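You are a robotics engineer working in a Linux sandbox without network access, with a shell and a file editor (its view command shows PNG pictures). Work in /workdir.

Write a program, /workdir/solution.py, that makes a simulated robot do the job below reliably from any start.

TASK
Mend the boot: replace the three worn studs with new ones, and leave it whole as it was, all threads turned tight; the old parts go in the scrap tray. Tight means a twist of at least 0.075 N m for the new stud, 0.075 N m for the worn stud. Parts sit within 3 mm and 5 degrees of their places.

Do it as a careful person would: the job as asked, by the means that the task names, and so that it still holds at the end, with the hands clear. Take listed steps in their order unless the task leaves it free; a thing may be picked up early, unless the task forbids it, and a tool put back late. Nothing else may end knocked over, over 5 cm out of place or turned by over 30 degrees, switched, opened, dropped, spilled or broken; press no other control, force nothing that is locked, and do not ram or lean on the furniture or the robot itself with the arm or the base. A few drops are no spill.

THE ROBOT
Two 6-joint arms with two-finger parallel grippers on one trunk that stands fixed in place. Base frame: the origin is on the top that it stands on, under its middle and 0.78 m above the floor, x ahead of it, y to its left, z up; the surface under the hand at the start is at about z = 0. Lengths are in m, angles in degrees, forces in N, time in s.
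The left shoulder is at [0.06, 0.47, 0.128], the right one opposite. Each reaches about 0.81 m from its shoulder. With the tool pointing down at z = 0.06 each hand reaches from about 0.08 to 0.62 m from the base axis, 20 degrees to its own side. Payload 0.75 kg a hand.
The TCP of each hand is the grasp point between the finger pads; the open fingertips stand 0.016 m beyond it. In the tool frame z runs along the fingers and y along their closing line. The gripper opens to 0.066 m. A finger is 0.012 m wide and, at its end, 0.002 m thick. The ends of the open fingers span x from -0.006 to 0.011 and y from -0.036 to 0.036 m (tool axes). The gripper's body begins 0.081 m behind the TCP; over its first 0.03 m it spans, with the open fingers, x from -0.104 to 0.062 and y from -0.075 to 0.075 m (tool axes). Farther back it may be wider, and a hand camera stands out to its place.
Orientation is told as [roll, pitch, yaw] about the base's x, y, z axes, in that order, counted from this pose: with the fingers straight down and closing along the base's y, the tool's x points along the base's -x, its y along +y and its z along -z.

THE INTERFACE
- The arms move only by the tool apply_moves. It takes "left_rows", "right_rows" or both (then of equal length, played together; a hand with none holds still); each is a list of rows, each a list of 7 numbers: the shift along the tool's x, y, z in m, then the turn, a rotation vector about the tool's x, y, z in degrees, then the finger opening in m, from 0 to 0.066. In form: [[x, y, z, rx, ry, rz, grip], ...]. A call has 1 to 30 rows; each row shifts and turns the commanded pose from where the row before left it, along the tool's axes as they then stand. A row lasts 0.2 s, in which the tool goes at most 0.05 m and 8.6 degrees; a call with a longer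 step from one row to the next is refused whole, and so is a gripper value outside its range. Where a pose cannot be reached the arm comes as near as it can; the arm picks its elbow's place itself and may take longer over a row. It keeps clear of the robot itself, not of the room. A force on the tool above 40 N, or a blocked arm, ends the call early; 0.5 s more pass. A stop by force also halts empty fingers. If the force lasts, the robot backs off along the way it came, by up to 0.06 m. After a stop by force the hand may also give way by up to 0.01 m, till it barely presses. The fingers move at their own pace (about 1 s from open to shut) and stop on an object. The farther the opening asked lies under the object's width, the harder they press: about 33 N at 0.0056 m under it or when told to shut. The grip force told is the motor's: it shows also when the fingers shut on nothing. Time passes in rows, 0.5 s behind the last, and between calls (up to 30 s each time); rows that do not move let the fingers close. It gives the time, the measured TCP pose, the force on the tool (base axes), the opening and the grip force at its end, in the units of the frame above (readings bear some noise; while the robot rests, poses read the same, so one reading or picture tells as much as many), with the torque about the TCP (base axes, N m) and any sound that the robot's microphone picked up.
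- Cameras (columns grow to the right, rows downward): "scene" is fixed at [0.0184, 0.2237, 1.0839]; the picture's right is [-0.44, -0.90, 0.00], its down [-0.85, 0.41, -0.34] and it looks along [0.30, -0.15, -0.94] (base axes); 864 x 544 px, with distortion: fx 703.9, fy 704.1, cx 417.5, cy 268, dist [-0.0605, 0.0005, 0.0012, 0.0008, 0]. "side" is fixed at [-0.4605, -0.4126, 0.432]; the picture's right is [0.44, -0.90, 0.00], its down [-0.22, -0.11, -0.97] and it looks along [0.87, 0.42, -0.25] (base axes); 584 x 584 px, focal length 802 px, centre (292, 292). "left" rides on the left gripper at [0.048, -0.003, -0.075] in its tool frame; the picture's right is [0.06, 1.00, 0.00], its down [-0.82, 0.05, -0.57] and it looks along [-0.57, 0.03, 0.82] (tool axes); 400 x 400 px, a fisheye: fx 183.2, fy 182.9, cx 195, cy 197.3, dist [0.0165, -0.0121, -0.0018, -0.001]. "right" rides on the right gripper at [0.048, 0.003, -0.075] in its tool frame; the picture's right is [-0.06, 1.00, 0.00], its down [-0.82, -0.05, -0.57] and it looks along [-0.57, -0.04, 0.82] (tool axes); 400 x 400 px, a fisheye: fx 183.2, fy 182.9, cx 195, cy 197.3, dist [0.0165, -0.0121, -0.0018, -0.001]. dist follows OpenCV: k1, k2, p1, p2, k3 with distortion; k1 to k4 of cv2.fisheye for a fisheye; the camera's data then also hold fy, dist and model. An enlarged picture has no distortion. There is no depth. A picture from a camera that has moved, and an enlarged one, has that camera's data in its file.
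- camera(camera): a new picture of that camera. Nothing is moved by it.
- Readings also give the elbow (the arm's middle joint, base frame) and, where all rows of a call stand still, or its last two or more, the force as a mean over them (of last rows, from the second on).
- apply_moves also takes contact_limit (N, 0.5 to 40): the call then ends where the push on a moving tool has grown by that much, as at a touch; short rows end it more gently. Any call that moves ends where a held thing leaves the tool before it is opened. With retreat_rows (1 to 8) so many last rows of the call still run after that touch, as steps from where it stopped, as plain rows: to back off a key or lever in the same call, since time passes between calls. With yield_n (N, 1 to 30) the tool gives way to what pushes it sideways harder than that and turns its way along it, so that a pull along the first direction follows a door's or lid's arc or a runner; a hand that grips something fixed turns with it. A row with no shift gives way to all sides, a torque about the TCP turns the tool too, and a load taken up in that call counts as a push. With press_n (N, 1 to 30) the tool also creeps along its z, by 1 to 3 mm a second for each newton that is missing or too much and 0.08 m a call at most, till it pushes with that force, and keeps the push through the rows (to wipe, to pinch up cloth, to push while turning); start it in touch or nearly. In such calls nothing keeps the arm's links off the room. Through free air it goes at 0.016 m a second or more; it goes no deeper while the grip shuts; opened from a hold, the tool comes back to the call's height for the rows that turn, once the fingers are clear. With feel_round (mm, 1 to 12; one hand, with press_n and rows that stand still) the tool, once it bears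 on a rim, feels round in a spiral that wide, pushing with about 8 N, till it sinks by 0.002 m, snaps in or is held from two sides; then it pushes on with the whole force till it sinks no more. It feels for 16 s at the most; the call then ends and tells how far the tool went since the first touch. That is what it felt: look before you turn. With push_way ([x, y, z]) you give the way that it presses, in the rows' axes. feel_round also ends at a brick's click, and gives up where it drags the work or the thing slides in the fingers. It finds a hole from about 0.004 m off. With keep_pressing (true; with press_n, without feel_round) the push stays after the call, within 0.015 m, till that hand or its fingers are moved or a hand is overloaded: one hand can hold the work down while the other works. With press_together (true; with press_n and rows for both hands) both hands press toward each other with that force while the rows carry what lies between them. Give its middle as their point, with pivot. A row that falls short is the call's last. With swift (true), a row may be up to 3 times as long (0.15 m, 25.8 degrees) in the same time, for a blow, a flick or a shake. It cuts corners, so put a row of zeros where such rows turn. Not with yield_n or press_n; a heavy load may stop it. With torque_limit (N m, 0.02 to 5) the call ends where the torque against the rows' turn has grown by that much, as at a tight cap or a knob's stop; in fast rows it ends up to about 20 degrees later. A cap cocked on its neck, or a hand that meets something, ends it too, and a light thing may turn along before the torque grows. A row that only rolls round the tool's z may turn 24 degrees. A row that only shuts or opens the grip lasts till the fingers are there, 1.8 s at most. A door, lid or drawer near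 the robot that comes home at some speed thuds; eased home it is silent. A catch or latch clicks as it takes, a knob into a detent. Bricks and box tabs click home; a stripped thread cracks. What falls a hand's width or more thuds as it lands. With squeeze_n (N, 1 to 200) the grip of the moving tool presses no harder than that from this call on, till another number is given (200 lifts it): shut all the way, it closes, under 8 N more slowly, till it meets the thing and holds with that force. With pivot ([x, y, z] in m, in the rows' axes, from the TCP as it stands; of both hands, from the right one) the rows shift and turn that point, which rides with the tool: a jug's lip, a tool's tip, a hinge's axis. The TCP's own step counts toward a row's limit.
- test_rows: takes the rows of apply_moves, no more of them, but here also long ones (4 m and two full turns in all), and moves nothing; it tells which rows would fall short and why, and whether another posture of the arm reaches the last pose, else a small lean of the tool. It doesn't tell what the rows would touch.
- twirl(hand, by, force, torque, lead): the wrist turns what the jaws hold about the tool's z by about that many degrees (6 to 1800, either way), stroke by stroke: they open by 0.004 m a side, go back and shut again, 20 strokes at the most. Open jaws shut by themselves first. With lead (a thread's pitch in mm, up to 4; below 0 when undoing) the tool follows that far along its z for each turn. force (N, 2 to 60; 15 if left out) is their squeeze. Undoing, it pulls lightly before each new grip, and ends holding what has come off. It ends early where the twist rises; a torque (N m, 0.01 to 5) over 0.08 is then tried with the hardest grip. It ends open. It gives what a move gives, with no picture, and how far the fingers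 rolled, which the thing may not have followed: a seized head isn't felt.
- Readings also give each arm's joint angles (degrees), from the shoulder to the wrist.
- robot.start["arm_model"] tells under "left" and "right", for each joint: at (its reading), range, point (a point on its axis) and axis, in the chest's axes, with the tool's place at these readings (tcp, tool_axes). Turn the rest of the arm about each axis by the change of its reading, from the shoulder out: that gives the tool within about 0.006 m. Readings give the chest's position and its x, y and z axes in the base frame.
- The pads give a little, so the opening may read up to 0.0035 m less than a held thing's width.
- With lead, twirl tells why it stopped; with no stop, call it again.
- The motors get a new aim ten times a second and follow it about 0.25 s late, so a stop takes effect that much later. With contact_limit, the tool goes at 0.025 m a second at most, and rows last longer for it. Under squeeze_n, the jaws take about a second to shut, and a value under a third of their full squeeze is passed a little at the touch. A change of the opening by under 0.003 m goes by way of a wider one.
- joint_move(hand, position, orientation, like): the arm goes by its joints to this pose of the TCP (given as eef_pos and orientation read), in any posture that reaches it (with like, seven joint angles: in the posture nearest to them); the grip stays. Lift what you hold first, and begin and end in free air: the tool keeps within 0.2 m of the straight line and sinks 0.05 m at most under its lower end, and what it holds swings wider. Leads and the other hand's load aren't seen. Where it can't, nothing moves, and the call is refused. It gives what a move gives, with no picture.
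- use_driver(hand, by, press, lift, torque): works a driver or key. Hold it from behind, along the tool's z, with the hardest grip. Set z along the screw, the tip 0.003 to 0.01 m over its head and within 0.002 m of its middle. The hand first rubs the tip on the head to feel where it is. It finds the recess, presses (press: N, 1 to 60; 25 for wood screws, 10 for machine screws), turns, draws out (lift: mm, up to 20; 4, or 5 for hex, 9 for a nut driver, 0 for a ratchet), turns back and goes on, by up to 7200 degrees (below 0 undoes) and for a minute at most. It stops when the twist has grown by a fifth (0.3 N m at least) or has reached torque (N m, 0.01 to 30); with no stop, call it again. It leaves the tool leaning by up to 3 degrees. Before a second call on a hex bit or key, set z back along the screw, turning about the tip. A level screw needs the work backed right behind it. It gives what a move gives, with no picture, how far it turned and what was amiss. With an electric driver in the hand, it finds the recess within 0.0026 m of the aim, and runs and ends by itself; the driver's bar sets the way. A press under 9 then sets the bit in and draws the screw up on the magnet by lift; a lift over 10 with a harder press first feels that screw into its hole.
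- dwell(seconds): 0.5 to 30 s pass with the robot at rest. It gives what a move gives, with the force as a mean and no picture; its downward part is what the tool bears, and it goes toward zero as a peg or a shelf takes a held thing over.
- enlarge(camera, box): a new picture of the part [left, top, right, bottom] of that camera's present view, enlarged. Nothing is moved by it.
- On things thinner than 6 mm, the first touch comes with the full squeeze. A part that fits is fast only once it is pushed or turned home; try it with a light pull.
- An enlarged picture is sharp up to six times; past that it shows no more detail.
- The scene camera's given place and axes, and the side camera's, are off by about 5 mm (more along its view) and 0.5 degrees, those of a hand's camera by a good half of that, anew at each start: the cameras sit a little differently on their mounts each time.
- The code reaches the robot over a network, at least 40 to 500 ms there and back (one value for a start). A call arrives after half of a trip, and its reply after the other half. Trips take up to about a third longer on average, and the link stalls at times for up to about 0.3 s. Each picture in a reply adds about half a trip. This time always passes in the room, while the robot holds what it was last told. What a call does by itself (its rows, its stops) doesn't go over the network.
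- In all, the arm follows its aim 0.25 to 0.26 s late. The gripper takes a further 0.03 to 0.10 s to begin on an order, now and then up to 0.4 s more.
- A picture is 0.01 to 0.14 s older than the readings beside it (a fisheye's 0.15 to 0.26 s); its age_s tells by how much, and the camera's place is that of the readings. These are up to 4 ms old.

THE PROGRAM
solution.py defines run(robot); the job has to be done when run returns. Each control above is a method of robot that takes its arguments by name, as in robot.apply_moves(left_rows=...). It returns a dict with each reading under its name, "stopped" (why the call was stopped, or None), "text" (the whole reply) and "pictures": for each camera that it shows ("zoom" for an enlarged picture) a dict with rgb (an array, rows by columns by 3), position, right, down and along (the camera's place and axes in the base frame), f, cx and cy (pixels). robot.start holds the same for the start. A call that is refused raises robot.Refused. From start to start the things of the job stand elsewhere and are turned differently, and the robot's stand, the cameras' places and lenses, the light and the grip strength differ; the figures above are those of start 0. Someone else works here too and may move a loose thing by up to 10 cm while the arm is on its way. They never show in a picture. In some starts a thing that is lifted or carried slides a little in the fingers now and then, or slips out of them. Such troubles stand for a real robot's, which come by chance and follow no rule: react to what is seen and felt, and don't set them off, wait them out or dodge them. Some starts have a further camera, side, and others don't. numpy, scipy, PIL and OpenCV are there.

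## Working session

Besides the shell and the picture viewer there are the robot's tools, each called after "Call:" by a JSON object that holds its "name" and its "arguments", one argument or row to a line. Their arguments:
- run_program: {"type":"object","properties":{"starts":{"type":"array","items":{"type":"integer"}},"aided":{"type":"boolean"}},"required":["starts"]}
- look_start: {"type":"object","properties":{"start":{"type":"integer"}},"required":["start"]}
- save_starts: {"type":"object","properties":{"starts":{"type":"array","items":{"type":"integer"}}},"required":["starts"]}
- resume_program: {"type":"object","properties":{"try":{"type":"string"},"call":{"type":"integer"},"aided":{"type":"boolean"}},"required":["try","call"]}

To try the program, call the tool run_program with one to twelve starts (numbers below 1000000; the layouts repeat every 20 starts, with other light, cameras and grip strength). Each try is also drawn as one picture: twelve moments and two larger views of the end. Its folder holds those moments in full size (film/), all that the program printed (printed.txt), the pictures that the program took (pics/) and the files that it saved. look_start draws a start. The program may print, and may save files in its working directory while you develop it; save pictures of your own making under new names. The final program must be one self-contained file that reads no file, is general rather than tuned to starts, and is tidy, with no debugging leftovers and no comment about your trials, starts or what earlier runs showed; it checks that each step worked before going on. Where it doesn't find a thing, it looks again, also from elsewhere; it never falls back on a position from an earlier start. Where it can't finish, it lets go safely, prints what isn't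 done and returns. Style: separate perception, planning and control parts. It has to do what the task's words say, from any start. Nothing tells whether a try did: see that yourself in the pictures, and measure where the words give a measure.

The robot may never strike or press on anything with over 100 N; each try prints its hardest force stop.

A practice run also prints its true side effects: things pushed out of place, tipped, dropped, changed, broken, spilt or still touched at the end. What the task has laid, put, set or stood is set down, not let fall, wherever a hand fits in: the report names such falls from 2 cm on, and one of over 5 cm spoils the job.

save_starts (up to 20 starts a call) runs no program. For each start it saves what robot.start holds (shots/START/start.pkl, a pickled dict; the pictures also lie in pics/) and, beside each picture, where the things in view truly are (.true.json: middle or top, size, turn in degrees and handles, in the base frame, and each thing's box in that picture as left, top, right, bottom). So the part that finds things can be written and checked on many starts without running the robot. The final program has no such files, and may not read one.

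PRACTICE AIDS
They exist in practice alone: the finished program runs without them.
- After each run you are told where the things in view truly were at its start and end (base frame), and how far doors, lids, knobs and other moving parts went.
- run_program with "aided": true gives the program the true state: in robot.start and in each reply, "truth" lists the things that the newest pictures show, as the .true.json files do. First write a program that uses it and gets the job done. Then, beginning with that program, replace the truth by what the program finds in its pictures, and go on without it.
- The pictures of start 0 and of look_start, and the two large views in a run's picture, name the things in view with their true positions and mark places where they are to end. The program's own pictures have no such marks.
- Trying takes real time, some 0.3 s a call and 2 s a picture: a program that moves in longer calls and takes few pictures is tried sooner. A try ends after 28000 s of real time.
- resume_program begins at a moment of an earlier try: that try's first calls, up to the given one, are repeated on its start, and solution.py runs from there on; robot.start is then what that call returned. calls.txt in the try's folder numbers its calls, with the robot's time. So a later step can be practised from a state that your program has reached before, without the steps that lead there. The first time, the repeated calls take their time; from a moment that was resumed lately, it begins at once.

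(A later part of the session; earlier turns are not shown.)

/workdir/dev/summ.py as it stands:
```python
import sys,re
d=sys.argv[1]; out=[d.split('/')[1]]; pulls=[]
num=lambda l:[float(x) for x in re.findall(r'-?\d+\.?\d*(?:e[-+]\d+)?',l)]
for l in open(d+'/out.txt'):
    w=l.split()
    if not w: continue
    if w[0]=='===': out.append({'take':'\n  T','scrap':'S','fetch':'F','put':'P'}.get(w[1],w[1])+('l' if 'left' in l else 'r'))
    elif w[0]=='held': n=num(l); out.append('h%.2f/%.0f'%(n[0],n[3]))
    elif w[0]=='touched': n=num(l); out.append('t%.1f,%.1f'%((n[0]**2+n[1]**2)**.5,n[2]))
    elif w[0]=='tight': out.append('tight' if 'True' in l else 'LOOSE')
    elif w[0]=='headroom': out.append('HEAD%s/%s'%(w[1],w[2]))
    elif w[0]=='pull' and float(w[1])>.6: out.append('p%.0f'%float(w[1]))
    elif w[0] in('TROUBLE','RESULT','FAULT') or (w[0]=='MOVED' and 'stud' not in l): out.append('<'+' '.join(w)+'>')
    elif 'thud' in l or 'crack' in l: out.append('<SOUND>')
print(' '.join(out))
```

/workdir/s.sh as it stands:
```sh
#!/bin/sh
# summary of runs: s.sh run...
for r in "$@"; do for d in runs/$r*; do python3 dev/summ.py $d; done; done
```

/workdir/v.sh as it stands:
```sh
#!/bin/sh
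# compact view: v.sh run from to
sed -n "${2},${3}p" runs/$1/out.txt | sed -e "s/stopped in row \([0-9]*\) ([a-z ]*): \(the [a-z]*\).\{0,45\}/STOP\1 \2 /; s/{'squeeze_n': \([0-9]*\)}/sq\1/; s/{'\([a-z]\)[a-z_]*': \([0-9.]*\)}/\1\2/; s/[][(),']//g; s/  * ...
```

```bash
cd /workdir; sh s.sh 028 | sed 's/<FAULT ()>//' | cut -c1-150; r=028_start602; for n in $(grep -n TROUBLE runs/$r/out.txt | cut -d: -f1); do sh v.sh $r $((n-32)) $((n+22)) | grep -v -E "^ (aim|place)" | cut -c1-170; done
```

```text
028_start1 <FAULT ('blind',)> 
  Tl p3 p4 Sl Fl Pl h0.63/18 h0.59/19 t0.9,-0.3 tight 
  Tr p4 Sr Fr Pr h0.52/20 h0.56/20 t1.0,-2.1 tight 
  Tl p1 p1 p5 Sl Fl Pl h0.65/21 h0.63/22 t0.7,-2.8 HEAD0.865/20.4 tight <RESULT []>
028_start602  
  Tr p3 p4 Sr Fr Pr h0.58/19 h0.59/20 t0.5,-0.9 tight 
  Tr p3 p6 Sr Fr Pr h0.59/19 h0.59/19 t0.6,-1.5 tight 
  Tl p3 p6 Sl Fl Pl h0.55/19 h0.55/20 h0.54/20 h0.58/19 <TROUBLE a stud slipped out of the fingers> tight <RESULT []>
028_start612  
  Tl p4 Sl Fl Pl h0.59/18 h0.57/18 t1.2,-0.1 t0.9,-0.4 tight 
  Tr p4 Sr Fr Pr h0.57/18 h0.57/18 t0.7,-0.6 tight 
  Tl p1 p7 Sl Fl Pl h0.69/19 h0.66/20 t0.2,-2.7 tight <RESULT []>
028_start627  
  Tl p5 Sl Fl Pl h0.58/18 h0.59/19 t0.6,-0.3 tight 
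  Tr p4 Sr Fr Pr h0.56/19 h0.56/19 t0.6,-0.7 tight 
  Tl p3 p7 Sl Fl Pl h0.67/19 h0.66/20 t1.5,-1.5 t0.6,-0.5 tight <RESULT []>
028_start701  
  Tl p2 p2 p6 Sl Fl Pl h0.58/18 h0.57/18 t0.7,0.4 tight 
  Tr p4 Sr Fr Pr h0.52/22 h0.52/23 t0.9,-2.4 tight 
  Tl p1 p3 p6 Sl Fl Pl h0.66/19 h0.67/20 t0.3,-2.8 tight <RESULT []>
028_start703  
  Tl p1 p4 Sl Fl Pl h0.57/19 h0.59/19 t0.8,-0.2 tight 
  Tr p4 Sr Fr Pr h0.54/20 h0.58/22 t1.0,-2.1 tight 
  Tl p1 p6 Sl Fl Pl h0.64/21 h0.66/22 t0.5,-2.7 tight <RESULT []>
028_start706  
  Tr p4 Sr Fr Pr h0.58/19 h0.58/19 t0.5,-0.2 tight 
  Tr p1 p5 Sr Fr Pr h0.60/20 h0.56/22 h0.60/22 t1.2,-0.8 tight 
  Tl p5 Sl Fl Pl h0.57/19 h0.57/20 t0.7,-1.8 tight <RESULT []>
028_start710  
  Tr p4 Sr Fr Pr h0.56/20 h0.57/20 t0.8,-1.2 tight 
  Tl p4 Sl Fl Pl h0.60/19 h0.60/18 t0.8,-0.7 tight 
  Tr p1 p2 Sr Fr Pr h0.60/20 h0.57/21 t0.3,-0.9 tight <RESULT []>
 lag -2.33 -2.87
 #467 t856 l n6 362.1 29.5 148.8 L1.6 w-111 el41 g15.5 F 3.1 -5.3 -0.9 Tz 0.00 new 0.36 0.034 0.154 177.0 0 
 lag -1.13 -4.07
 #468 t858 l n6 362. 29.6 148.8 L1.6 w-111 el41 g15.5 F 5.6 -8.9 2.3 Tz -0.02 new 0.36 0.034 0.154 176.0 0 
 lag 0.0793 -2.78
 #469 t859 l n6 362. 29.6 148.9 L1.6 w-111 el41 g15.5 F 4.6 -6.1 0. Tz 0.04 new 0.36 0.034 0.154 176.0 0 
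 lag 1.38 -3.19
 #470 t861 l n6 361.9 29.7 148.8 L1.6 w-111 el41 g15.5 F 9.8 -15.4 7.8 Tz -0.01 new 0.36 0.034 0.154 176.0 0 
 lag 2.47 -3.37
 #471 t863 l n6 362. 29.7 148.9 L1.5 w-111 el41 g15.5 F 0.1 -0.2 -6.9 Tz 0.01 new 0.36 0.034 0.154 175.0 0 
 lag 3.78 -5.88
 #472 t865 l n6 362. 29.7 148.8 L1.5 w-111 el41 g15.5 F -0.7 -0.5 -5.6 Tz 0.01 new 0.36 0.034 0.154 175.0 0 
 lag 4.89 -5.26
 #473 t867 l n6 361.9 29.8 148.7 L1.4 w-111 el42 g15.5 F 9.2 -12.3 5.8 Tz -0.00 new 0.36 0.034 0.154 175.0 0 
 lag 6 -2.75
 #474 t869 l n7 361.8 29.7 148.6 L1.4 w-111 el42 g15.5 F 11.3 -18.7 -10.8 Tz 0.00 new 0.36 0.034 0.154 175.0 0 
 #475 t870 l n1 361. 29.9 148.8 L1.3 w-97 el42 g15.5 F 5.7 -10.5 -14.4 Tz 0.04 new 0.36 0.034 0.154 161.0 0 
 #476 t871 l n4 360.7 30.1 150.3 L1.2 w-96 el42 g15.5 F 8.8 -12.9 -19.9 Tz 0.05 new 0.36 0.035 0.154 160.0 0 
 MOVED new stud 360. 35. 154. 160 0 #477
 LOOK left vis own 0. 0. 0. 0. 0. 0. lev 139.1 24.0 brd -0.5 0.1 0.2
 held 0.585 -1.3 0.2 19.4 -0.4 0.6 0. guess -1.8 0.6 19.7 0. 1.3 -0. 58.5 58.1 49.6
 #479 t874 l n7 365.1 32.6 177.7 L1.8 w-124 el38 g0.2 F -1.3 1.4 -0.4 Tz -0.00 STOP6 the held .359 0.035 0.154 179.0 0 
TROUBLE a stud slipped out of the fingers
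 #480 t876 l n7 364.9 32.3 204.1 L6.8 w-124 el42 g0.2 F -1.2 1.9 -2.6 Tz -0.02 new 0.359 0.035 0.154 179.0 0 
 #481 t879 l n9 364.8 31.7 272.7 L17.4 w-124 el41 g0.2 F 4.6 -7.5 4.6 Tz -0.03 new 0.359 0.035 0.154 179.0 0 
 #482 t881 l n6 363.8 32.9 271.9 L16.9 w-2 el41 g0.2 F -3.1 3.3 -2.9 Tz -0.01 new 0.359 0.035 0.154 179.0 0 
 #483 t886 l n21 300.6 473.6 316.9 L0.9 w1 el90 g0.2 F -1.9 -0.7 -1.1 Tz -0.01 
 #487 t892 l n2 301. 473.1 316.5 L0.9 w29 el90 g0.2 F -1. -0.3 -0.9 Tz -0.01 
 #488 t897 l n22 364.5 29.7 199.1 L5.9 w29 el40 g0.2 F 3.5 -6. 2.9 Tz 0.03 new 0.359 0.035 0.154 179.0 0 
 #489 t898 l n1 364.6 29.4 198.2 L6.0 w29 el40 g66.1 F 2. -3.4 0.8 Tz 0.01 
 close-up 4 new 0.479 False -7.08
 close-up 1 new 0.689 False -0.794
```

```bash
cd /workdir && r=028_start602; n=$(grep -n TROUBLE runs/$r/out.txt | cut -d: -f1); m=$(grep -n "=== put in left" runs/$r/out.txt | head -1| cut -d: -f1); sh v.sh $r $((m+8)) $((n-32)) | grep -v -E "^ (place|close)" | cut -c1-140
```

```text
 LOOK left vis 0 1 2 3 4 5 4sZ:0.0/1.8 5n:0.5 2n:0.6 3n:0.3 0nZ:0.0/-3.7 own 0. 0. -0. 0. -0. -0. lev 138.8 23.6 brd -0.2 -0. 0.2
 held 0.551 -1.9 0.7 19.2 -0.7 0.1 0. guess -1.2 0.1 18.2 -0.3 -0.3 0. 55.1 56.5 49.8
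 #440 t814 l n12 363.6 29.1 207.9 L6.9 w-156 el39 g15.6 F -4.1 6.5 -4.2 Tz -0.02 new 0.36 0.035 0.213 -140.0 6 
 #441 t816 l n5 364.1 29.8 175. L2.8 w-156 el40 g15.6 F -4.8 8.1 -3.3 Tz -0.04 new 0.361 0.035 0.18 -140.0 2 
 aim 0.01 0.17 -0.64 -0.05 0.61 0.29 0 1 -1 -1 1 0
 MOVED new stud 360. 35. 180. -140 2 #442
 LOOK left vis 5 5nZ:0.0/-0.0 own 0.2 -0.2 -0. -0.1 -0.1 -0.1 lev 139.2 24.1 brd -0.6 0.2 0.2
 held 0.548 -2.2 0.6 19.6 -0.6 0. 0. guess -1.9 0.5 19.2 0. 0.1 -0. 54.8 55.9 51.5
 #445 t819 l n6 361.4 28.6 154.5 L0.2 w-156 el40 g15.6 F -4.7 7.1 -4.9 Tz 0.03 new 0.358 0.034 0.159 -140.0 1 
 aim 0.25 -0.03 0.58 -0.03 -0.33 0.33 1 1 -1 0 1 0
 #446 t821 l n4 363.6 29.3 154.7 L0.4 w-156 el40 g15.6 F 1.1 -1.8 1.5 Tz -0.04 new 0.36 0.034 0.159 -140.0 1 
 aim -0.03 -0.11 -0.35 0.25 0.12 0.05 0 0 1 -1 -1 0
 settle 1 -0.4 0.3 -1.9 0.402
 #447 t822 l n6 363.3 29.9 155.2 L0.4 w-156 el40 g15.6 F -5.9 9. -4. Tz -0.02 new 0.36 0.035 0.16 -140.0 1 
 aim -0.03 -0.01 -0.43 0.08 0.34 0.0 0 0 1 0 0 0
 lag 1.67 0.769
 #448 t824 l n6 362.7 30.5 153.1 L0.5 w-156 el40 g15.6 F -5.8 9. -5.4 Tz -0.01 new 0.359 0.036 0.158 -140.0 1 
 aim -0.03 -0.01 -0.27 0.08 0.24 0.0 0 0 1 0 0 0
 lag 0.838 0.46
 #449 t826 l n6 362.9 30. 153. L0.4 w-156 el40 g15.6 F 2.7 -4.6 2.5 Tz -0.02 new 0.36 0.035 0.158 -140.0 1 
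 aim -0.03 -0.11 -0.4 0.08 0.04 0.0 0 0 1 0 -1 0
 lag 1.87 -0.123
 #450 t828 l n6 363.1 30.1 151.8 L0.5 w-156 el40 g15.6 F -1.2 1.2 -0.4 Tz 0.01 new 0.36 0.035 0.157 -140.0 1 
 aim -0.03 -0.11 -0.33 0.08 0.11 0.0 0 0 1 0 -1 0
 lag 1.86 0.104
 #451 t830 l n6 363.4 29.8 149.8 L0.4 w-156 el41 g15.6 F 4.5 -8.1 3. Tz 0.00 new 0.36 0.035 0.155 -140.0 1 
 aim -0.03 -0.11 -0.17 0.08 -0.31 0.0 0 0 1 0 -1 0
 lag 1.06 -0.592
 #452 t832 l n6 363.3 29.4 148.7 L0.4 w-156 el41 g15.6 F 4.8 -7. 0.9 Tz 0.01 new 0.36 0.035 0.154 -140.0 0 
 aim -0.03 -0.11 -0.2 0.08 -0.19 0.0 0 0 1 0 0 0
 lag 1.18 -1.47
 #453 t834 l n6 363.3 29.4 148.8 L0.5 w-156 el41 g15.6 F -0.1 -2.3 -0.7 Tz 0.00 new 0.36 0.035 0.154 -140.0 0 
 aim -0.03 -0.11 -0.44 0.08 -0.29 0.0 0 0 1 0 0 0
 lag 2.48 -0.967
 #454 t835 l n6 363.3 29.5 148.7 L0.5 w-156 el41 g15.6 F 4.3 -7.6 3.5 Tz -0.02 new 0.36 0.035 0.154 -140.0 0 
 aim -0.03 -0.21 -0.57 -0.02 -0.39 0.0 0 0 1 0 0 0
 lag 3.58 -1.33
 #455 t837 l n6 363.2 29.4 148.7 L0.4 w-156 el42 g15.6 F 0.4 -0.7 -1.1 Tz 0.06 new 0.36 0.035 0.154 -140.0 0 
 aim -0.03 -0.51 -0.3 -0.02 -0.69 -0.1 0 0 1 0 0 0
 lag 4.81 -1.54
 #456 t839 l n6 363.2 29.6 148.6 L0.4 w-156 el42 g15.6 F 10.7 -15.7 10. Tz -0.00 new 0.36 0.035 0.154 -140.0 0 
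 aim -0.03 -0.71 -0.14 -0.02 -0.99 0.0 0 0 1 0 0 0
 lag 5.91 1.63
 #457 t841 l n6 363.6 30.9 171.7 L2.3 w-156 el41 g15.6 F 5.8 -8.8 2.9 Tz -0.01 new 0.36 0.036 0.176 -140.0 2 
 aim -0.08 0.07 0.32 -0.04 -0.14 -0.11 0 -1 -1 0 1 0
 #458 t842 l n4 365.3 30.2 174.5 L3.1 w-156 el41 g15.6 F 6.3 -8. 3.1 Tz 0.02 new 0.362 0.036 0.179 -140.0 3 
 aim -0.15 0.15 -0.2 -0.03 -0.01 -0.07 -1 -1 1 1 -1 0
 LOOK left vis 5 5nZ:0.0/-0.5 own -0.1 0.1 -0. 0.1 0.1 0. lev 139.1 24.0 brd -0.5 0.1 0.2
 held 0.538 -1.8 0.7 19.7 -0.6 1.3 0. guess -2.2 0.5 19.6 0. 0. -0. 53.8 48.9 53. 
 #462 t847 l n9 361.1 29.9 156.9 L1.4 w-111 el39 g15.6 F 0.2 -0.7 0.2 Tz -0.03 new 0.359 0.034 0.161 175.0 1 
 aim 0.08 0.03 -0.22 -0.06 0.37 -0.03 1 1 -1 -1 1 0
 #463 t848 l n5 362.1 29.2 154.7 L1.5 w-111 el39 g15.6 F 4. -7.1 3. Tz 0.02 new 0.36 0.034 0.159 175.0 1 
 aim 0.02 -0.09 -0.22 -0.06 0.09 -0.09 0 0 1 -1 -1 0
 settle 1 -0.2 0.5 -2. 0.257
 #464 t850 l n6 361.6 30.3 152. L1.7 w-111 el40 g15.6 F 1.2 -3.6 0.9 Tz 0.03 new 0.359 0.035 0.157 175.0 1 
 aim 0.02 -0.09 0.27 -0.02 -0.07 0.1 0 0 1 0 0 0
 lag -1.55 -0.594
 #465 t852 l n6 362.4 29.3 150. L1.6 w-111 el40 g15.3 F 5.2 -8.8 3.6 Tz 0.01 new 0.361 0.034 0.155 180.0 1 
 aim 0.02 -0.19 0.63 -0.02 -0.52 0.0 0 0 0 0 -1 0
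 lag -2.32 -1.22
 #466 t854 l n6 362.1 29.5 148.8 L1.6 w-111 el41 g15.2 F 4.9 -7.1 1.1 Tz 0.03 new 0.36 0.034 0.154 178.0 0 
 aim 0.02 -0.19 0.7 -0.02 -0.26 0.0 0 0 -1 0 0 0
```

```bash
cd /workdir && ls src tools && wc -l src/* && cat src/5_control.py
```

```text
src:
1_geometry.py
2_perception.py
3_estimation.py
4_planning.py
5_control.py
6_looking.py
7_job.py
dev.py

tools:
faults.py
mont.py
plot.py
sub.py
  101 src/1_geometry.py
  424 src/2_perception.py
  312 src/3_estimation.py
  155 src/4_planning.py
  256 src/5_control.py
  225 src/6_looking.py
  377 src/7_job.py
  115 src/dev.py
 1965 total
# ======================================================================================
# Control
# ======================================================================================

WIDE, ASIDE, AJAR, SHUT = 0.066, 0.033, 0.025, 0.0          # finger openings; at ASIDE they pass round a stud
ON_CAP, ON_FLATS, ON_CORNERS = 0.0145, 0.0168, 0.0181       # the widest openings read on these parts of a stud
FIRM, HARDEST = 20, 200                     # squeeze in N
STROKE_END = 150                            # the wrist rolls between these readings, either way
ELBOW, ROLL, EVERY_JOINT = np.arange(6) == 2, np.arange(6) == 5, np.ones(6, bool)
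FRICTION_BAND = np.array([0.2, 0.85, 0.25, 0.2, 0.25, 0])   # how far each joint trails its command
LEFT_ALONE = np.array([0.3, np.inf, 0, 0, 0, 0])            # errors of a joint that the others make up for
TOUCH = 3.5                                 # the force in N that tells a touch from friction
FLEX = 0.0006                               # how far the arm gives, unread, at a light touch


@dataclass
class Load:
    """A stud that a hand carries."""
    kind: str
    pose: Pose          # in the tool's frame
    source: Place


class Hand:
    """Moves one hand to true poses, by way of the survey's correction of its readings.

    The joints stick, the shoulder most of all. So each move leads them by their friction and ends
    with the command drawn back onto them, and fine moves are left to the elbow and the wrist.
    """

    def __init__(self, robot, side, survey):
        self.robot, self.side, self.survey = robot, side, survey
        self.chain = survey.chains[side]
        self.reach = Reach(self.chain)
        self.reading = robot.start
        self.opening, self.holding, self.load = WIDE, False, None
        self.aim = self.joints              # the joint angles that the command stands for
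        self.headroom = 0.0                 # how much higher than the pictures say the fingers must go

    # ---- Readings

    @property
    def joints(self):
        return read_joints(self.reading, self.side)

    @property
    def pose(self):
        return self.survey.correction(self.side, self.joints) @ read_tool(self.reading, self.side)

    @property
    def pinch(self):
        return pinch_of(self.pose)

    @property
    def twist(self):
        return self.reach.twist_of(self.pose)

    @property
    def wrist(self):
        """The wrist's roll; it rises when tightening."""
        return self.chain.roll_sign * self.joints[5]

    @property
    def width(self):
        return self.reading[self.side + "_grip_width"]

    @property
    def on_flats(self):
        """Whether both pads lie on a stud's flats; a leaning hand reads them wider."""
        return self.width < ON_FLATS + 0.007 * abs(self.pose.R[2, 1])

    @property
    def lift(self):
        """The upward force on the tool, less the elbow's friction, which shows along the line to the wrist."""
        force = np.array(self.reading.get(self.side + "_mean force", self.reading[self.side + "_contact_force"]))
        spoke = self.chain.forward(self.joints)[1][4] - self.chain.shoulder
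        return force[2] - spoke[2] * (force[:2] @ spoke[:2]) / (spoke[:2] @ spoke[:2])

    @property
    def torque(self):
        """The torque with which the wrist tightens."""
        return -np.dot(self.reading[self.side + "_ft_torque"], read_tool(self.reading, self.side).R[:, 2])

    # ---- Rows

    def row(self, shift=(0, 0, 0), vector=(0, 0, 0)):
        return [float(v) for v in (*shift, *vector, self.opening)]

    def rows_between(self, joints, target, pace=0.03):
        motion = self.chain.forward(joints)[0].inverse() @ self.chain.forward(target)[0]
        vector = turn_vector(motion.R)
        count = int(max(1, np.ceil(norm(motion.p) / pace), np.ceil(norm(vector) / 8)))
        return [self.row(turn(vector * k / count).T @ motion.p / count, vector / count) for k in range(count)]

    def send(self, rows, **options):
        """Play the rows; gives whether a torque limit stopped them."""
        for first in range(0, len(rows), 30):
            self.reading = self.robot.apply_moves(**{self.side + "_rows": rows[first:first + 30]}, **options)
            if self.reading["stopped"]:
                break
        self.aim = np.where(ROLL, self.joints, self.aim)
        was_holding, self.holding = self.holding, self.opening == SHUT and self.width > 0.004
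        log_call(self, len(rows), options)  #DEV
        if was_holding and self.opening == SHUT and not self.holding:
            self.load = None
            raise Trouble("a stud slipped out of the fingers")
        if self.reading["stopped"] and "torque_limit" not in options:
            self.aim = self.joints
            raise Trouble(f"the {self.side} hand met something")
        return bool(self.reading["stopped"])

    def follow(self, path, pace, moving=EVERY_JOINT, free=EVERY_JOINT, rest=0):
        """Take the moving joints through these angles. Where the free ones come to rest corrects the aim."""
        rows, last, command, lead = [], self.joints, self.aim, np.zeros(6)
        for joints in path:
            lead = np.where(moving & (abs(joints - last) > 0.05), np.sign(joints - last) * FRICTION_BAND, lead)
            last = np.where(moving, joints, self.aim)
            rows += self.rows_between(command, last + lead, pace)
            command = last + lead
        self.aim = last
        self.send(rows + [self.row()] * 2 + self.rows_between(command, last) + [self.row()] * rest)
        self.aim = self.aim + 0.7 * (self.joints - self.aim) * (free & (lead != 0))
        log("aim", np.round(self.joints - last, 2).tolist(), np.sign(lead).astype(int))  #DEV

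    # ---- Long moves

    def go(self, goal, pace=0.03):
        offset = self.chain.forward(self.joints)[0].p - read_tool(self.reading, self.side).p
        path, joints = [], self.joints
        for pose in self.reach.leg(self.pose, goal):
            for _ in range(2):
                read = self.survey.correction(self.side, joints).inverse() @ pose
                joints = self.chain.inverse(read.shifted(offset), joints)
            path.append(joints)
        self.follow(path, pace)

    def rise(self, z):
        if self.pinch[2] < z - 0.012:
            self.go(self.reach.above(self.pose, z), 0.015)

    def travel(self, goal, z):
        """Go straight up to the height z, roll there, and go over to the goal."""
        self.rise(z)
        angle = self.reach.twist_of(goal) - self.twist
        if abs(angle) > 8:
            self.roll(angle)
        self.go(goal)

    # ---- Fine moves

    def fine_step(self, shift, vector=(0, 0, 0)):
        """The change of the joints that shifts the pinch so far, and turns the tool as well as it can."""
        tool, points, axes = self.chain.forward(self.joints)
        slopes, gap = np.vstack([RAD * np.cross(axes, pinch_of(tool) - points).T, axes.T]), np.r_[shift, vector]
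        used = abs(np.linalg.solve(slopes, gap)) >= LEFT_ALONE
        weights, step = np.array([1e4] * 3 + [1] * 3), np.zeros(6)
        step[used] = np.linalg.lstsq(slopes[:, used] * weights[:, None], gap * weights, rcond=None)[0]
        return step

    def nudge(self, shift, vector=(0, 0, 0)):
        step = self.fine_step(shift, vector)
        self.follow([self.joints + step], 0.005, abs(step) > 0.08)

    def settle(self, goal, across, along, tries=7):
        """Bring the pinch to that of the goal, within these bounds; gives how far off it stays."""
        for attempt in range(tries + 1):
            error, vector = pinch_of(goal) - self.pinch, turn_vector(goal.R @ self.pose.R.T)
            there = norm(error[:2]) < across and abs(error[2]) < along and abs(vector @ goal.R[:, 2]) < 2
            if there or attempt == tries:
                log("settle", attempt, error / MM, norm(vector))  #DEV
                return norm(error)
            self.nudge(error * [1, 1, abs(error[2]) > 0.6 * along], vector)

    def touch_down(self, point, most, step=0.0012):
        """Lower the pinch along the plumb line through the point till the hand bears; gives whether it does."""
        joints, start, per_step = self.joints, self.pinch[2], self.fine_step(-step * UP)
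        for count in range(1, int((most + 0.005) / step)):
            change = self.fine_step(level(point - self.pinch, -step / 2))
            target = np.where(ELBOW, joints + count * per_step, self.joints + change)
            self.follow([target], 0.005, ELBOW | (abs(change) > 0.15), ~ELBOW, rest=2)
            lag = count * step - (start - self.pinch[2])
            log("lag", lag / MM, self.lift)  #DEV
            if lag > 0.008 or (lag > 0.0005 and self.lift > TOUCH):
                return True
        return False

    def comes_away(self):
        """Pull lightly on the held stud: does it rise, or is it in its thread?"""
        self.shut(HARDEST)
        joints, start = self.joints, self.pinch[2]
        for pull in (0.004, 0.0055, 0.007):
            self.follow([joints + self.fine_step(pull * UP)], 0.003, ELBOW, ~ELBOW, rest=2)
            log("pull", (self.pinch[2] - start) / MM, self.lift)  #DEV
            if self.pinch[2] - start > 0.0035:
                break
        if self.pinch[2] - start > 0.0018:
            return True
        self.follow([joints], 0.005, ELBOW, ~ELBOW)
        return False

    # ---- Fingers and wrist

    def open(self, opening):
        if opening != self.opening:
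            self.opening = opening
            self.send([self.row()])

    def shut(self, squeeze):
        self.opening = SHUT
        self.send([self.row()], squeeze_n=squeeze)

    def roll(self, angle, rate=23, rest=0, **options):
        """Gives how far the wrist rolled, and whether a torque limit stopped it."""
        before, count = self.wrist, int(max(1, np.ceil(abs(angle) / rate)))
        stopped = self.send([self.row(vector=(0, 0, angle / count))] * count + [self.row()] * rest, **options)
        return self.wrist - before, stopped

    def grip(self, goal, squeeze):
        """Shut the fingers on a stud's six-sided part; if they find its boss or its cap, try higher or lower."""
        for tries_left in range(4, -1, -1):
            self.open(ASIDE)
            pose = goal.shifted(self.headroom * UP)
            if norm(pinch_of(pose) - self.pinch) > 0.007 or norm(turn_between(pose.R[:, 2], self.pose.R[:, 2])) > 2.5:
                self.go(pose, 0.008)
            if self.settle(pose, 0.0013, 0.0016) > 0.004:
                continue
            self.shut(squeeze)
            height = self.pinch[2] - pinch_of(goal)[2]
            log("gripped", (height - self.headroom) / MM, self.width / MM)  #DEV
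            if not ON_CAP < self.width < ON_CORNERS:
                self.headroom = height + (0.0025 if self.width > ON_CAP else -0.003)
                log("headroom", self.headroom / MM, self.width / MM)  #DEV
            elif height < self.headroom + 0.0025 or not tries_left:
                return
        raise Trouble("the fingers did not find a stud's flats")

    def regrip(self, direction, point):
        """Let go of a stud, roll back by whole flats for a stroke in that direction, and take it at the point."""
        angle = -direction * 60 * ((STROKE_END + 8 + direction * self.wrist) // 60)
        twist = self.twist + angle
        self.open(ASIDE)
        self.roll(angle)
        self.grip(self.reach.stance(point, twist), FIRM)

    def tighten(self, torque):
        """Twist a seated stud home in small steps. Gives the angle, and whether the torque was reached."""
        self.shut(HARDEST)
        start, width, last = self.wrist, self.width, 0
        while self.wrist - start < 24 and self.wrist < 168 and self.width < width + 0.001:
            self.roll(2, rest=2)
            if min(last, self.torque) > torque:
                return self.wrist - start, True
            last = self.torque
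        return self.wrist - start, False
```

```bash
cd /workdir && cat src/7_job.py
```

```text
# ======================================================================================
# The job
# ======================================================================================

STUD_COUNT = 3
TORQUE = 0.16                   # well over what counts as tight
CLOSE = 0.032                   # height over its goal from which a hand takes its last look
MOST_STROKES = 24               # for one stud; about nine are needed
ROUNDS = 10                     # how often the bench may be looked over afresh
# Where a thread is sought, from its seen place.
THREAD_SEARCH = np.vstack([np.zeros((2, 3)), circle(0.0018, 0, 6)[0]])


@dataclass
class Attempt:
    """A hand's go at a place (None: the tray), with the pose that it looked from."""
    hand: Hand
    place: Place
    view: Pose


class Job:
    def __init__(self, robot):
        self.troubles = (Trouble, robot.Refused)
        self.survey = Survey(robot.start)
        self.eyes = Eyes(robot, self.survey)
        self.hands = [Hand(robot, side, self.survey) for side in SIDES]
        self.fitted, self.scrapped, self.seen = [], 0, []
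        self.attempt, self.failed = None, []

    # ---- The whole

    def run(self):
        for _ in range(ROUNDS):
            try:
                self.look_over_bench()
                if not self.do_next_step():
                    break
                while self.do_next_step():
                    pass
            except self.troubles as trouble:
                print("Looking over the bench again:", trouble)
                say("TROUBLE", trouble)  #DEV
                if self.attempt:
                    self.failed.append(self.attempt)
                self.attempt = None
                self.for_each_hand(self.back_off)
        self.for_each_hand(self.let_go)
        self.for_each_hand(self.park)
        print("Not done: " + "; ".join(self.left_undone()) if self.left_undone() else "The boot is mended.")
        say("RESULT", self.left_undone())  #DEV

    def left_undone(self):
        confirmed = sum(place in self.seen for place in self.fitted)
        counts = {"new studs are not in the boot and tight": STUD_COUNT - len(self.fitted),
                  "tightened studs were not seen in place afterwards": len(self.fitted) - confirmed,
                  "worn studs are not in the tray": STUD_COUNT - self.scrapped}
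        return [f"{count} {text}" for text, count in counts.items() if count > 0]

    def for_each_hand(self, action):
        for hand in self.hands:
            try:
                action(hand)
            except self.troubles as trouble:
                print(f"With the {hand.side} hand:", trouble)

    def back_off(self, hand):
        hand.aim = hand.joints
        if hand.holding and not hand.load:
            hand.open(ASIDE)
        hand.rise(self.travel_height)

    def let_go(self, hand):
        """Set down what a hand still carries: a worn stud in the tray, a new one where it came from."""
        if hand.load and hand.load.kind == "worn":
            self.set_down(hand, self.eyes.outline("tray").middle)
        elif hand.load:
            self.set_down(hand, self.survey.seat(hand.load.source))

    def park(self, hand):
        point = level(hand.chain.shoulder + [0.24, 0, 0], 0.315)
        if norm(hand.pinch - point) > 0.04:
            hand.travel(hand.reach.stance(point), 0.27)

    @property
    def travel_height(self):
        known = any(look.side and look.bearings for look in self.survey.looks)
        return self.survey.height(True) + (HOVER if known else 1.5 * HOVER)

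    # ---- Choosing what to do

    @property
    def waiting(self):
        """The places of the boot that still need a new stud."""
        return self.eyes.those("socket", True) + self.eyes.those("worn", True)

    def look_over_bench(self):
        """Map the bench by the scene camera; if something is missing, also by the hands' cameras."""
        for hand in self.hands:
            self.park(hand)
        self.seen = self.eyes.map_bench()
        for hand, twist in itertools.product(self.hands, (0, 90)):
            begun = sum(place.begun for place in self.eyes.those("new", True))
            spares = len(self.eyes.those("new", False)) + sum(bool(h.load) and h.load.kind == "new" for h in self.hands)
            if len(self.eyes.things) == len(THINGS) and len(self.waiting) + begun + len(self.fitted) >= STUD_COUNT \
                    and spares >= len(self.waiting) and all(place in self.seen for place in self.fitted):
                return
            self.clear_way_for(hand)
            middle = self.eyes.outline("sole").middle if "sole" in self.eyes.things else BENCH
            hand.travel(hand.reach.stance(level(middle - 0.12 * hand.reach.outward(middle), 0.28), twist), 0.27)
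            self.seen += self.eyes.map_bench(hand)

    def clear_way_for(self, hand):
        for other in self.hands:
            if other is not hand:
                self.park(other)

    def setbacks(self, hand, place):
        """A cost that grows with each failure of this hand at this place."""
        return 5 * sum(failed.hand is hand and failed.place is place for failed in self.failed)

    def cost(self, hand, place):
        return effort(hand.reach, self.survey.seat(place)) + self.setbacks(hand, place)

    def do_next_step(self):
        """Do what is due; gives whether there was anything."""
        carrier = next((hand for hand in self.hands if hand.load), None)
        sockets = self.eyes.those("socket", True)
        loose = [place for place in self.eyes.those("new", True) if place.begun]
        spares = self.eyes.those("new", False)
        if carrier and carrier.load.kind == "worn":
            self.scrap(carrier)
        elif carrier and sockets:
            self.put_in(carrier, sockets[0])
        elif loose:
            hand = min(self.hands, key=lambda hand: self.cost(hand, loose[0]))
            self.take_hold_on_boot(hand, loose[0])
            self.screw_home(hand, loose[0])
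        elif sockets and spares:
            self.fetch(*self.choose_spare(sockets[0], spares), sockets[0])
        elif self.waiting and spares:
            self.take_out(*self.choose_worn())
        else:
            return False
        return True

    def choose_worn(self):
        """The hand and the worn stud to take out next: one that is begun, else the easiest."""
        boot, tray = self.eyes.boot, self.eyes.outline("tray")
        to_tray = {hand: plan_drop(hand.reach, boot, tray.middle)[0] for hand in self.hands}
        return min(itertools.product(self.hands, self.waiting),
                   key=lambda step: (not step[1].begun, 0.4 * to_tray[step[0]] + self.cost(*step)))

    def choose_spare(self, socket, spares):
        """The hand and the spare for a socket, such that the other places are well served too."""
        survey, boot = self.survey, self.eyes.boot
        places = [socket] + [place for place in self.waiting if place is not socket][:len(spares) - 1]
        costs = {(hand, place, spare): self.cost(hand, place) + self.setbacks(hand, spare)
                 + plan_pick(hand.reach, boot, survey.stud_pose(spare), survey.seat(place))[0]
                 for hand, place, spare in itertools.product(self.hands, places, spares)}
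        plans = [list(zip(hands, places, order)) for order in itertools.permutations(spares, len(places))
                 for hands in itertools.product(self.hands, repeat=len(places))]
        hand, _, spare = min(plans, key=lambda plan: sum(costs[step] for step in plan))[0]
        return hand, spare

    # ---- Getting to a stud

    def choose_view(self, hand, place, poses, worth):
        """The pose to look from: one of much worth, but not one from which an attempt has failed."""
        def rating(pose):
            repeats = sum(norm(pose.p - failed.view.p) < 0.06 and norm(turn_vector(pose.R @ failed.view.R.T)) < 45
                          for failed in self.failed)
            return worth(pose) - 3 * repeats - crowding(boot, pose) - abs(hand.reach.twist_of(pose) - hand.wrist) / 400
        boot = self.eyes.boot
        self.attempt = Attempt(hand, place, max(poses, key=rating))
        return self.attempt.view

    def view_of_place(self, hand, place, poses):
        def worth(pose):
            seen = self.eyes.visible(hand, pose)
            return sum(1 if other.on_boot == place.on_boot else 0.2 for other in seen) + 5 * (place in seen)
        return self.choose_view(hand, place, poses, worth)

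    def view_of_tray(self, hand):
        def worth(pose):
            return 2 * sum(self.eyes.sees(hand, pose, corner) for corner in tray.corners) - lean_of(pose) / 20 \
                - 5 * norm(pinch_of(pose) - above)
        tray = self.eyes.outline("tray")
        above = level(tray.middle, self.travel_height)
        return self.choose_view(hand, None, [hand.reach.stance(above - back * hand.reach.outward(above), twist)
                                             for back in (0, 0.05, 0.1) for twist in TWISTS], worth)

    def hover(self, hand, place):
        """Bring a hand over a place, and have it find its bearings from there."""
        self.clear_way_for(hand)
        point = level(self.survey.seat(place), self.travel_height)
        poses = [hand.reach.stance(point, twist) for twist in TWISTS]
        hand.travel(self.view_of_place(hand, place, poses), point[2])
        if not hand.load:
            hand.open(WIDE)
        self.eyes.look(hand, place, 2)
        if hand.side not in self.eyes.calibrated and not hand.load:
            self.eyes.calibrate(hand)

    def grip_point(self, place):
        return self.survey.seat(place) + PINCH_HEIGHT * UP + 0.6 * place.rise

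    def look_closely(self, hand, place, pose):
        hand.travel(pose, 0)
        if place not in self.eyes.look(hand, place, 3):
            raise Trouble("a stud is not where it was")

    def take_hold(self, hand, grip):
        above = hand.reach.raised(grip, 0.010)
        hand.open(ASIDE)
        hand.go(above, 0.015)
        hand.settle(above, 0.002, 0.004)
        hand.headroom = 0.0
        hand.grip(grip, HARDEST)
        self.survey.board_was_touched()

    def take_hold_on_boot(self, hand, place):
        def grip(twist):
            flat = hand.reach.heading(self.grip_point(place)) - place.yaw - FLATS_TURN
            return hand.reach.stance(self.grip_point(place), twist + wrap(flat - twist, 60))
        self.hover(hand, place)
        poses = [hand.reach.raised(grip(twist), CLOSE) for twist in (-30, 30, 90)]
        self.look_closely(hand, place, self.view_of_place(hand, place, poses))
        self.take_hold(hand, grip(hand.twist))

    def note_turn(self, hand, place, angle):
        place.slack -= angle
        place.yaw = (hand.reach.heading(hand.pinch) - hand.twist - FLATS_TURN) % 60
        log("slack", place.slack)  #DEV

    # ---- Out with the old

    def take_out(self, hand, place):
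        say("=== take out", hand.side, self.survey.seat(place) / MM)  #DEV
        self.take_hold_on_boot(hand, place)
        place.begun = True
        self.unscrew(hand, place)

    def unscrew(self, hand, place):
        """Undo a stud that the hand holds, till it comes away."""
        self.note_turn(hand, place, hand.roll(-60, rate=8)[0])
        while place.slack < THREAD - 60 or not hand.comes_away():
            if place.slack > 1.7 * THREAD:
                raise Trouble("a stud does not come off")
            hand.regrip(-1, self.grip_point(place))
            stroke = hand.wrist + STROKE_END
            if -100 < THREAD - place.slack - stroke < 150:      # never let go where the thread is about to end
                stroke = max(60, THREAD - place.slack - 150)
            self.note_turn(hand, place, hand.roll(-stroke)[0])
        hand.load = Load(place.kind, hand.pose.inverse() @ self.survey.stud_pose(place).shifted(0.004 * UP), place)
        place.kind, place.slack = "socket", THREAD

    def scrap(self, hand):
        say("=== scrap", hand.side)  #DEV
        self.clear_way_for(hand)
        hand.travel(self.view_of_tray(hand), self.travel_height)
        boot, spots = self.eyes.boot, self.eyes.tray_spots(hand)
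        if not spots:
            raise Trouble("the tray is not where it was")
        spot, _ = max(spots, key=lambda spot: 400 * min(spot[1], 0.022) - 30 * norm(spot[0] - hand.chain.shoulder)
                      + 100 * min(-boot.sole.depth_of(spot[0])[0], 0.07))
        self.set_down(hand, spot, self.eyes.over_tray)
        self.scrapped += 1

    def set_down(self, hand, spot, check=None):
        z = self.travel_height
        goal = plan_drop(hand.reach, self.eyes.boot, level(spot, self.survey.height(False) + 0.016))[1]
        hand.travel(hand.reach.above(goal, z), z)
        hand.go(goal, 0.02)
        hand.settle(goal, 0.003, 0.008)
        if check and not check(hand):
            raise Trouble("the tray is not where it was")
        if not hand.touch_down(spot, 0.04, 0.002):
            raise Trouble("there was nothing to set a stud down on")
        hand.load = None
        hand.open(AJAR)
        hand.rise(z)

    # ---- In with the new

    def fetch(self, hand, spare, socket):
        def grip():
            return plan_pick(hand.reach, self.eyes.boot, self.survey.stud_pose(spare), self.survey.seat(socket))[1]
        say("=== fetch", hand.side, self.survey.seat(spare) / MM)  #DEV
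        self.hover(hand, spare)
        self.look_closely(hand, spare, hand.reach.raised(grip(), 0.04))
        self.take_hold(hand, grip())
        hand.load = Load("new", hand.pose.inverse() @ self.survey.stud_pose(spare), spare)
        spare.kind = None
        hand.nudge(0.009 * UP)

    def put_in(self, hand, place):
        say("=== put in", hand.side, self.survey.seat(place) / MM)  #DEV
        self.hover(hand, place)
        self.eyes.check_load(hand)
        if not any(self.start_thread(hand, place, offset) for offset in THREAD_SEARCH):
            raise Trouble("a new stud does not catch its thread")
        hand.load, place.kind = None, "new"
        self.screw_home(hand, place)

    def start_thread(self, hand, place, offset):
        """Set the carried stud on a socket and give it a quarter turn; gives whether its thread has caught."""
        def mouth():
            return self.survey.seat(place) + offset

        def tip():
            return hand.load.pose @ (-SHANK_LENGTH * MM * UP)
        above = hand.reach.raised(plan_entry(hand.reach, hand.load.pose, mouth() + SHANK_LENGTH * MM * UP), 0.024)
        hand.travel(above, pinch_of(above)[2])
        self.eyes.look(hand, place, 3)
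        self.eyes.check_load(hand)
        axes = plan_entry(hand.reach, hand.load.pose, mouth() + SHANK_LENGTH * MM * UP).R
        hand.go(Pose(mouth() - axes @ tip() + 0.007 * UP, axes), 0.01)
        for _ in range(5):
            goal = Pose(mouth() - axes @ tip(), axes)
            hand.settle(goal.shifted(0.003 * UP), 0.0008, 0.002)
            if not hand.touch_down(hand.pinch + mouth() - hand.pose @ tip(), 0.009):
                return False
            log("touched", (hand.pose @ tip() - mouth()) / MM)  #DEV
            self.eyes.deepen_load(hand, (hand.pose @ tip() - mouth())[2] + FLEX)
            log("at mouth", (hand.pose @ tip() - mouth()) / MM, turn_between(UP, (hand.pose @ hand.load.pose).R[:, 2]))  #DEV
            if norm((hand.pose @ tip() - mouth())[:2]) < 0.0012:
                break
            hand.nudge(0.003 * UP)
        self.survey.board_was_touched()
        place.slack = THREAD
        self.note_turn(hand, place, hand.roll(90, rate=8)[0])
        return not hand.comes_away()

    def screw_home(self, hand, place):
        """Screw in a stud that the hand holds, and tighten it."""
        hand.regrip(1, self.grip_point(place))
        if not any(self.tightening_stroke(hand, place) for _ in range(MOST_STROKES)):
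            raise Trouble("a new stud does not become tight")
        if place.slack > THREAD / 2:
            self.unscrew(hand, place)
            raise Trouble("a new stud jammed in its thread")
        hand.open(ASIDE)
        place.slack, place.begun = 0.0, False
        self.fitted.append(place)

    def tightening_stroke(self, hand, place):
        """Turn a stud in, slowly where its seat is near; gives whether it is tight."""
        if hand.wrist > STROKE_END - 45:
            hand.regrip(1, self.grip_point(place))
        fast = min(place.slack - 70, STROKE_END - hand.wrist)
        if fast > 20:
            turned, stopped = hand.roll(fast, torque_limit=0.07)
        else:
            turned, stopped = hand.roll(min(120, STROKE_END - 10 - hand.wrist), rate=8, torque_limit=0.05)
        self.note_turn(hand, place, turned)
        if not stopped:
            return False
        if not hand.on_flats:           # the twist may be that of a finger on the boss
            log("headroom", hand.headroom / MM, hand.width / MM)  #DEV
            hand.headroom += 0.0015
            hand.regrip(1, self.grip_point(place))
            return False
        turned, tight = hand.tighten(TORQUE)
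        self.note_turn(hand, place, turned)
        log("tight", tight, turned)  #DEV
        return tight


def run(robot):
    robot = Counted(robot)  #DEV
    job = Job(robot)  #DEV
    try:  #DEV
        return job.run()  #DEV
    finally:  #DEV
        finish(job)  #DEV
    Job(robot).run()
```

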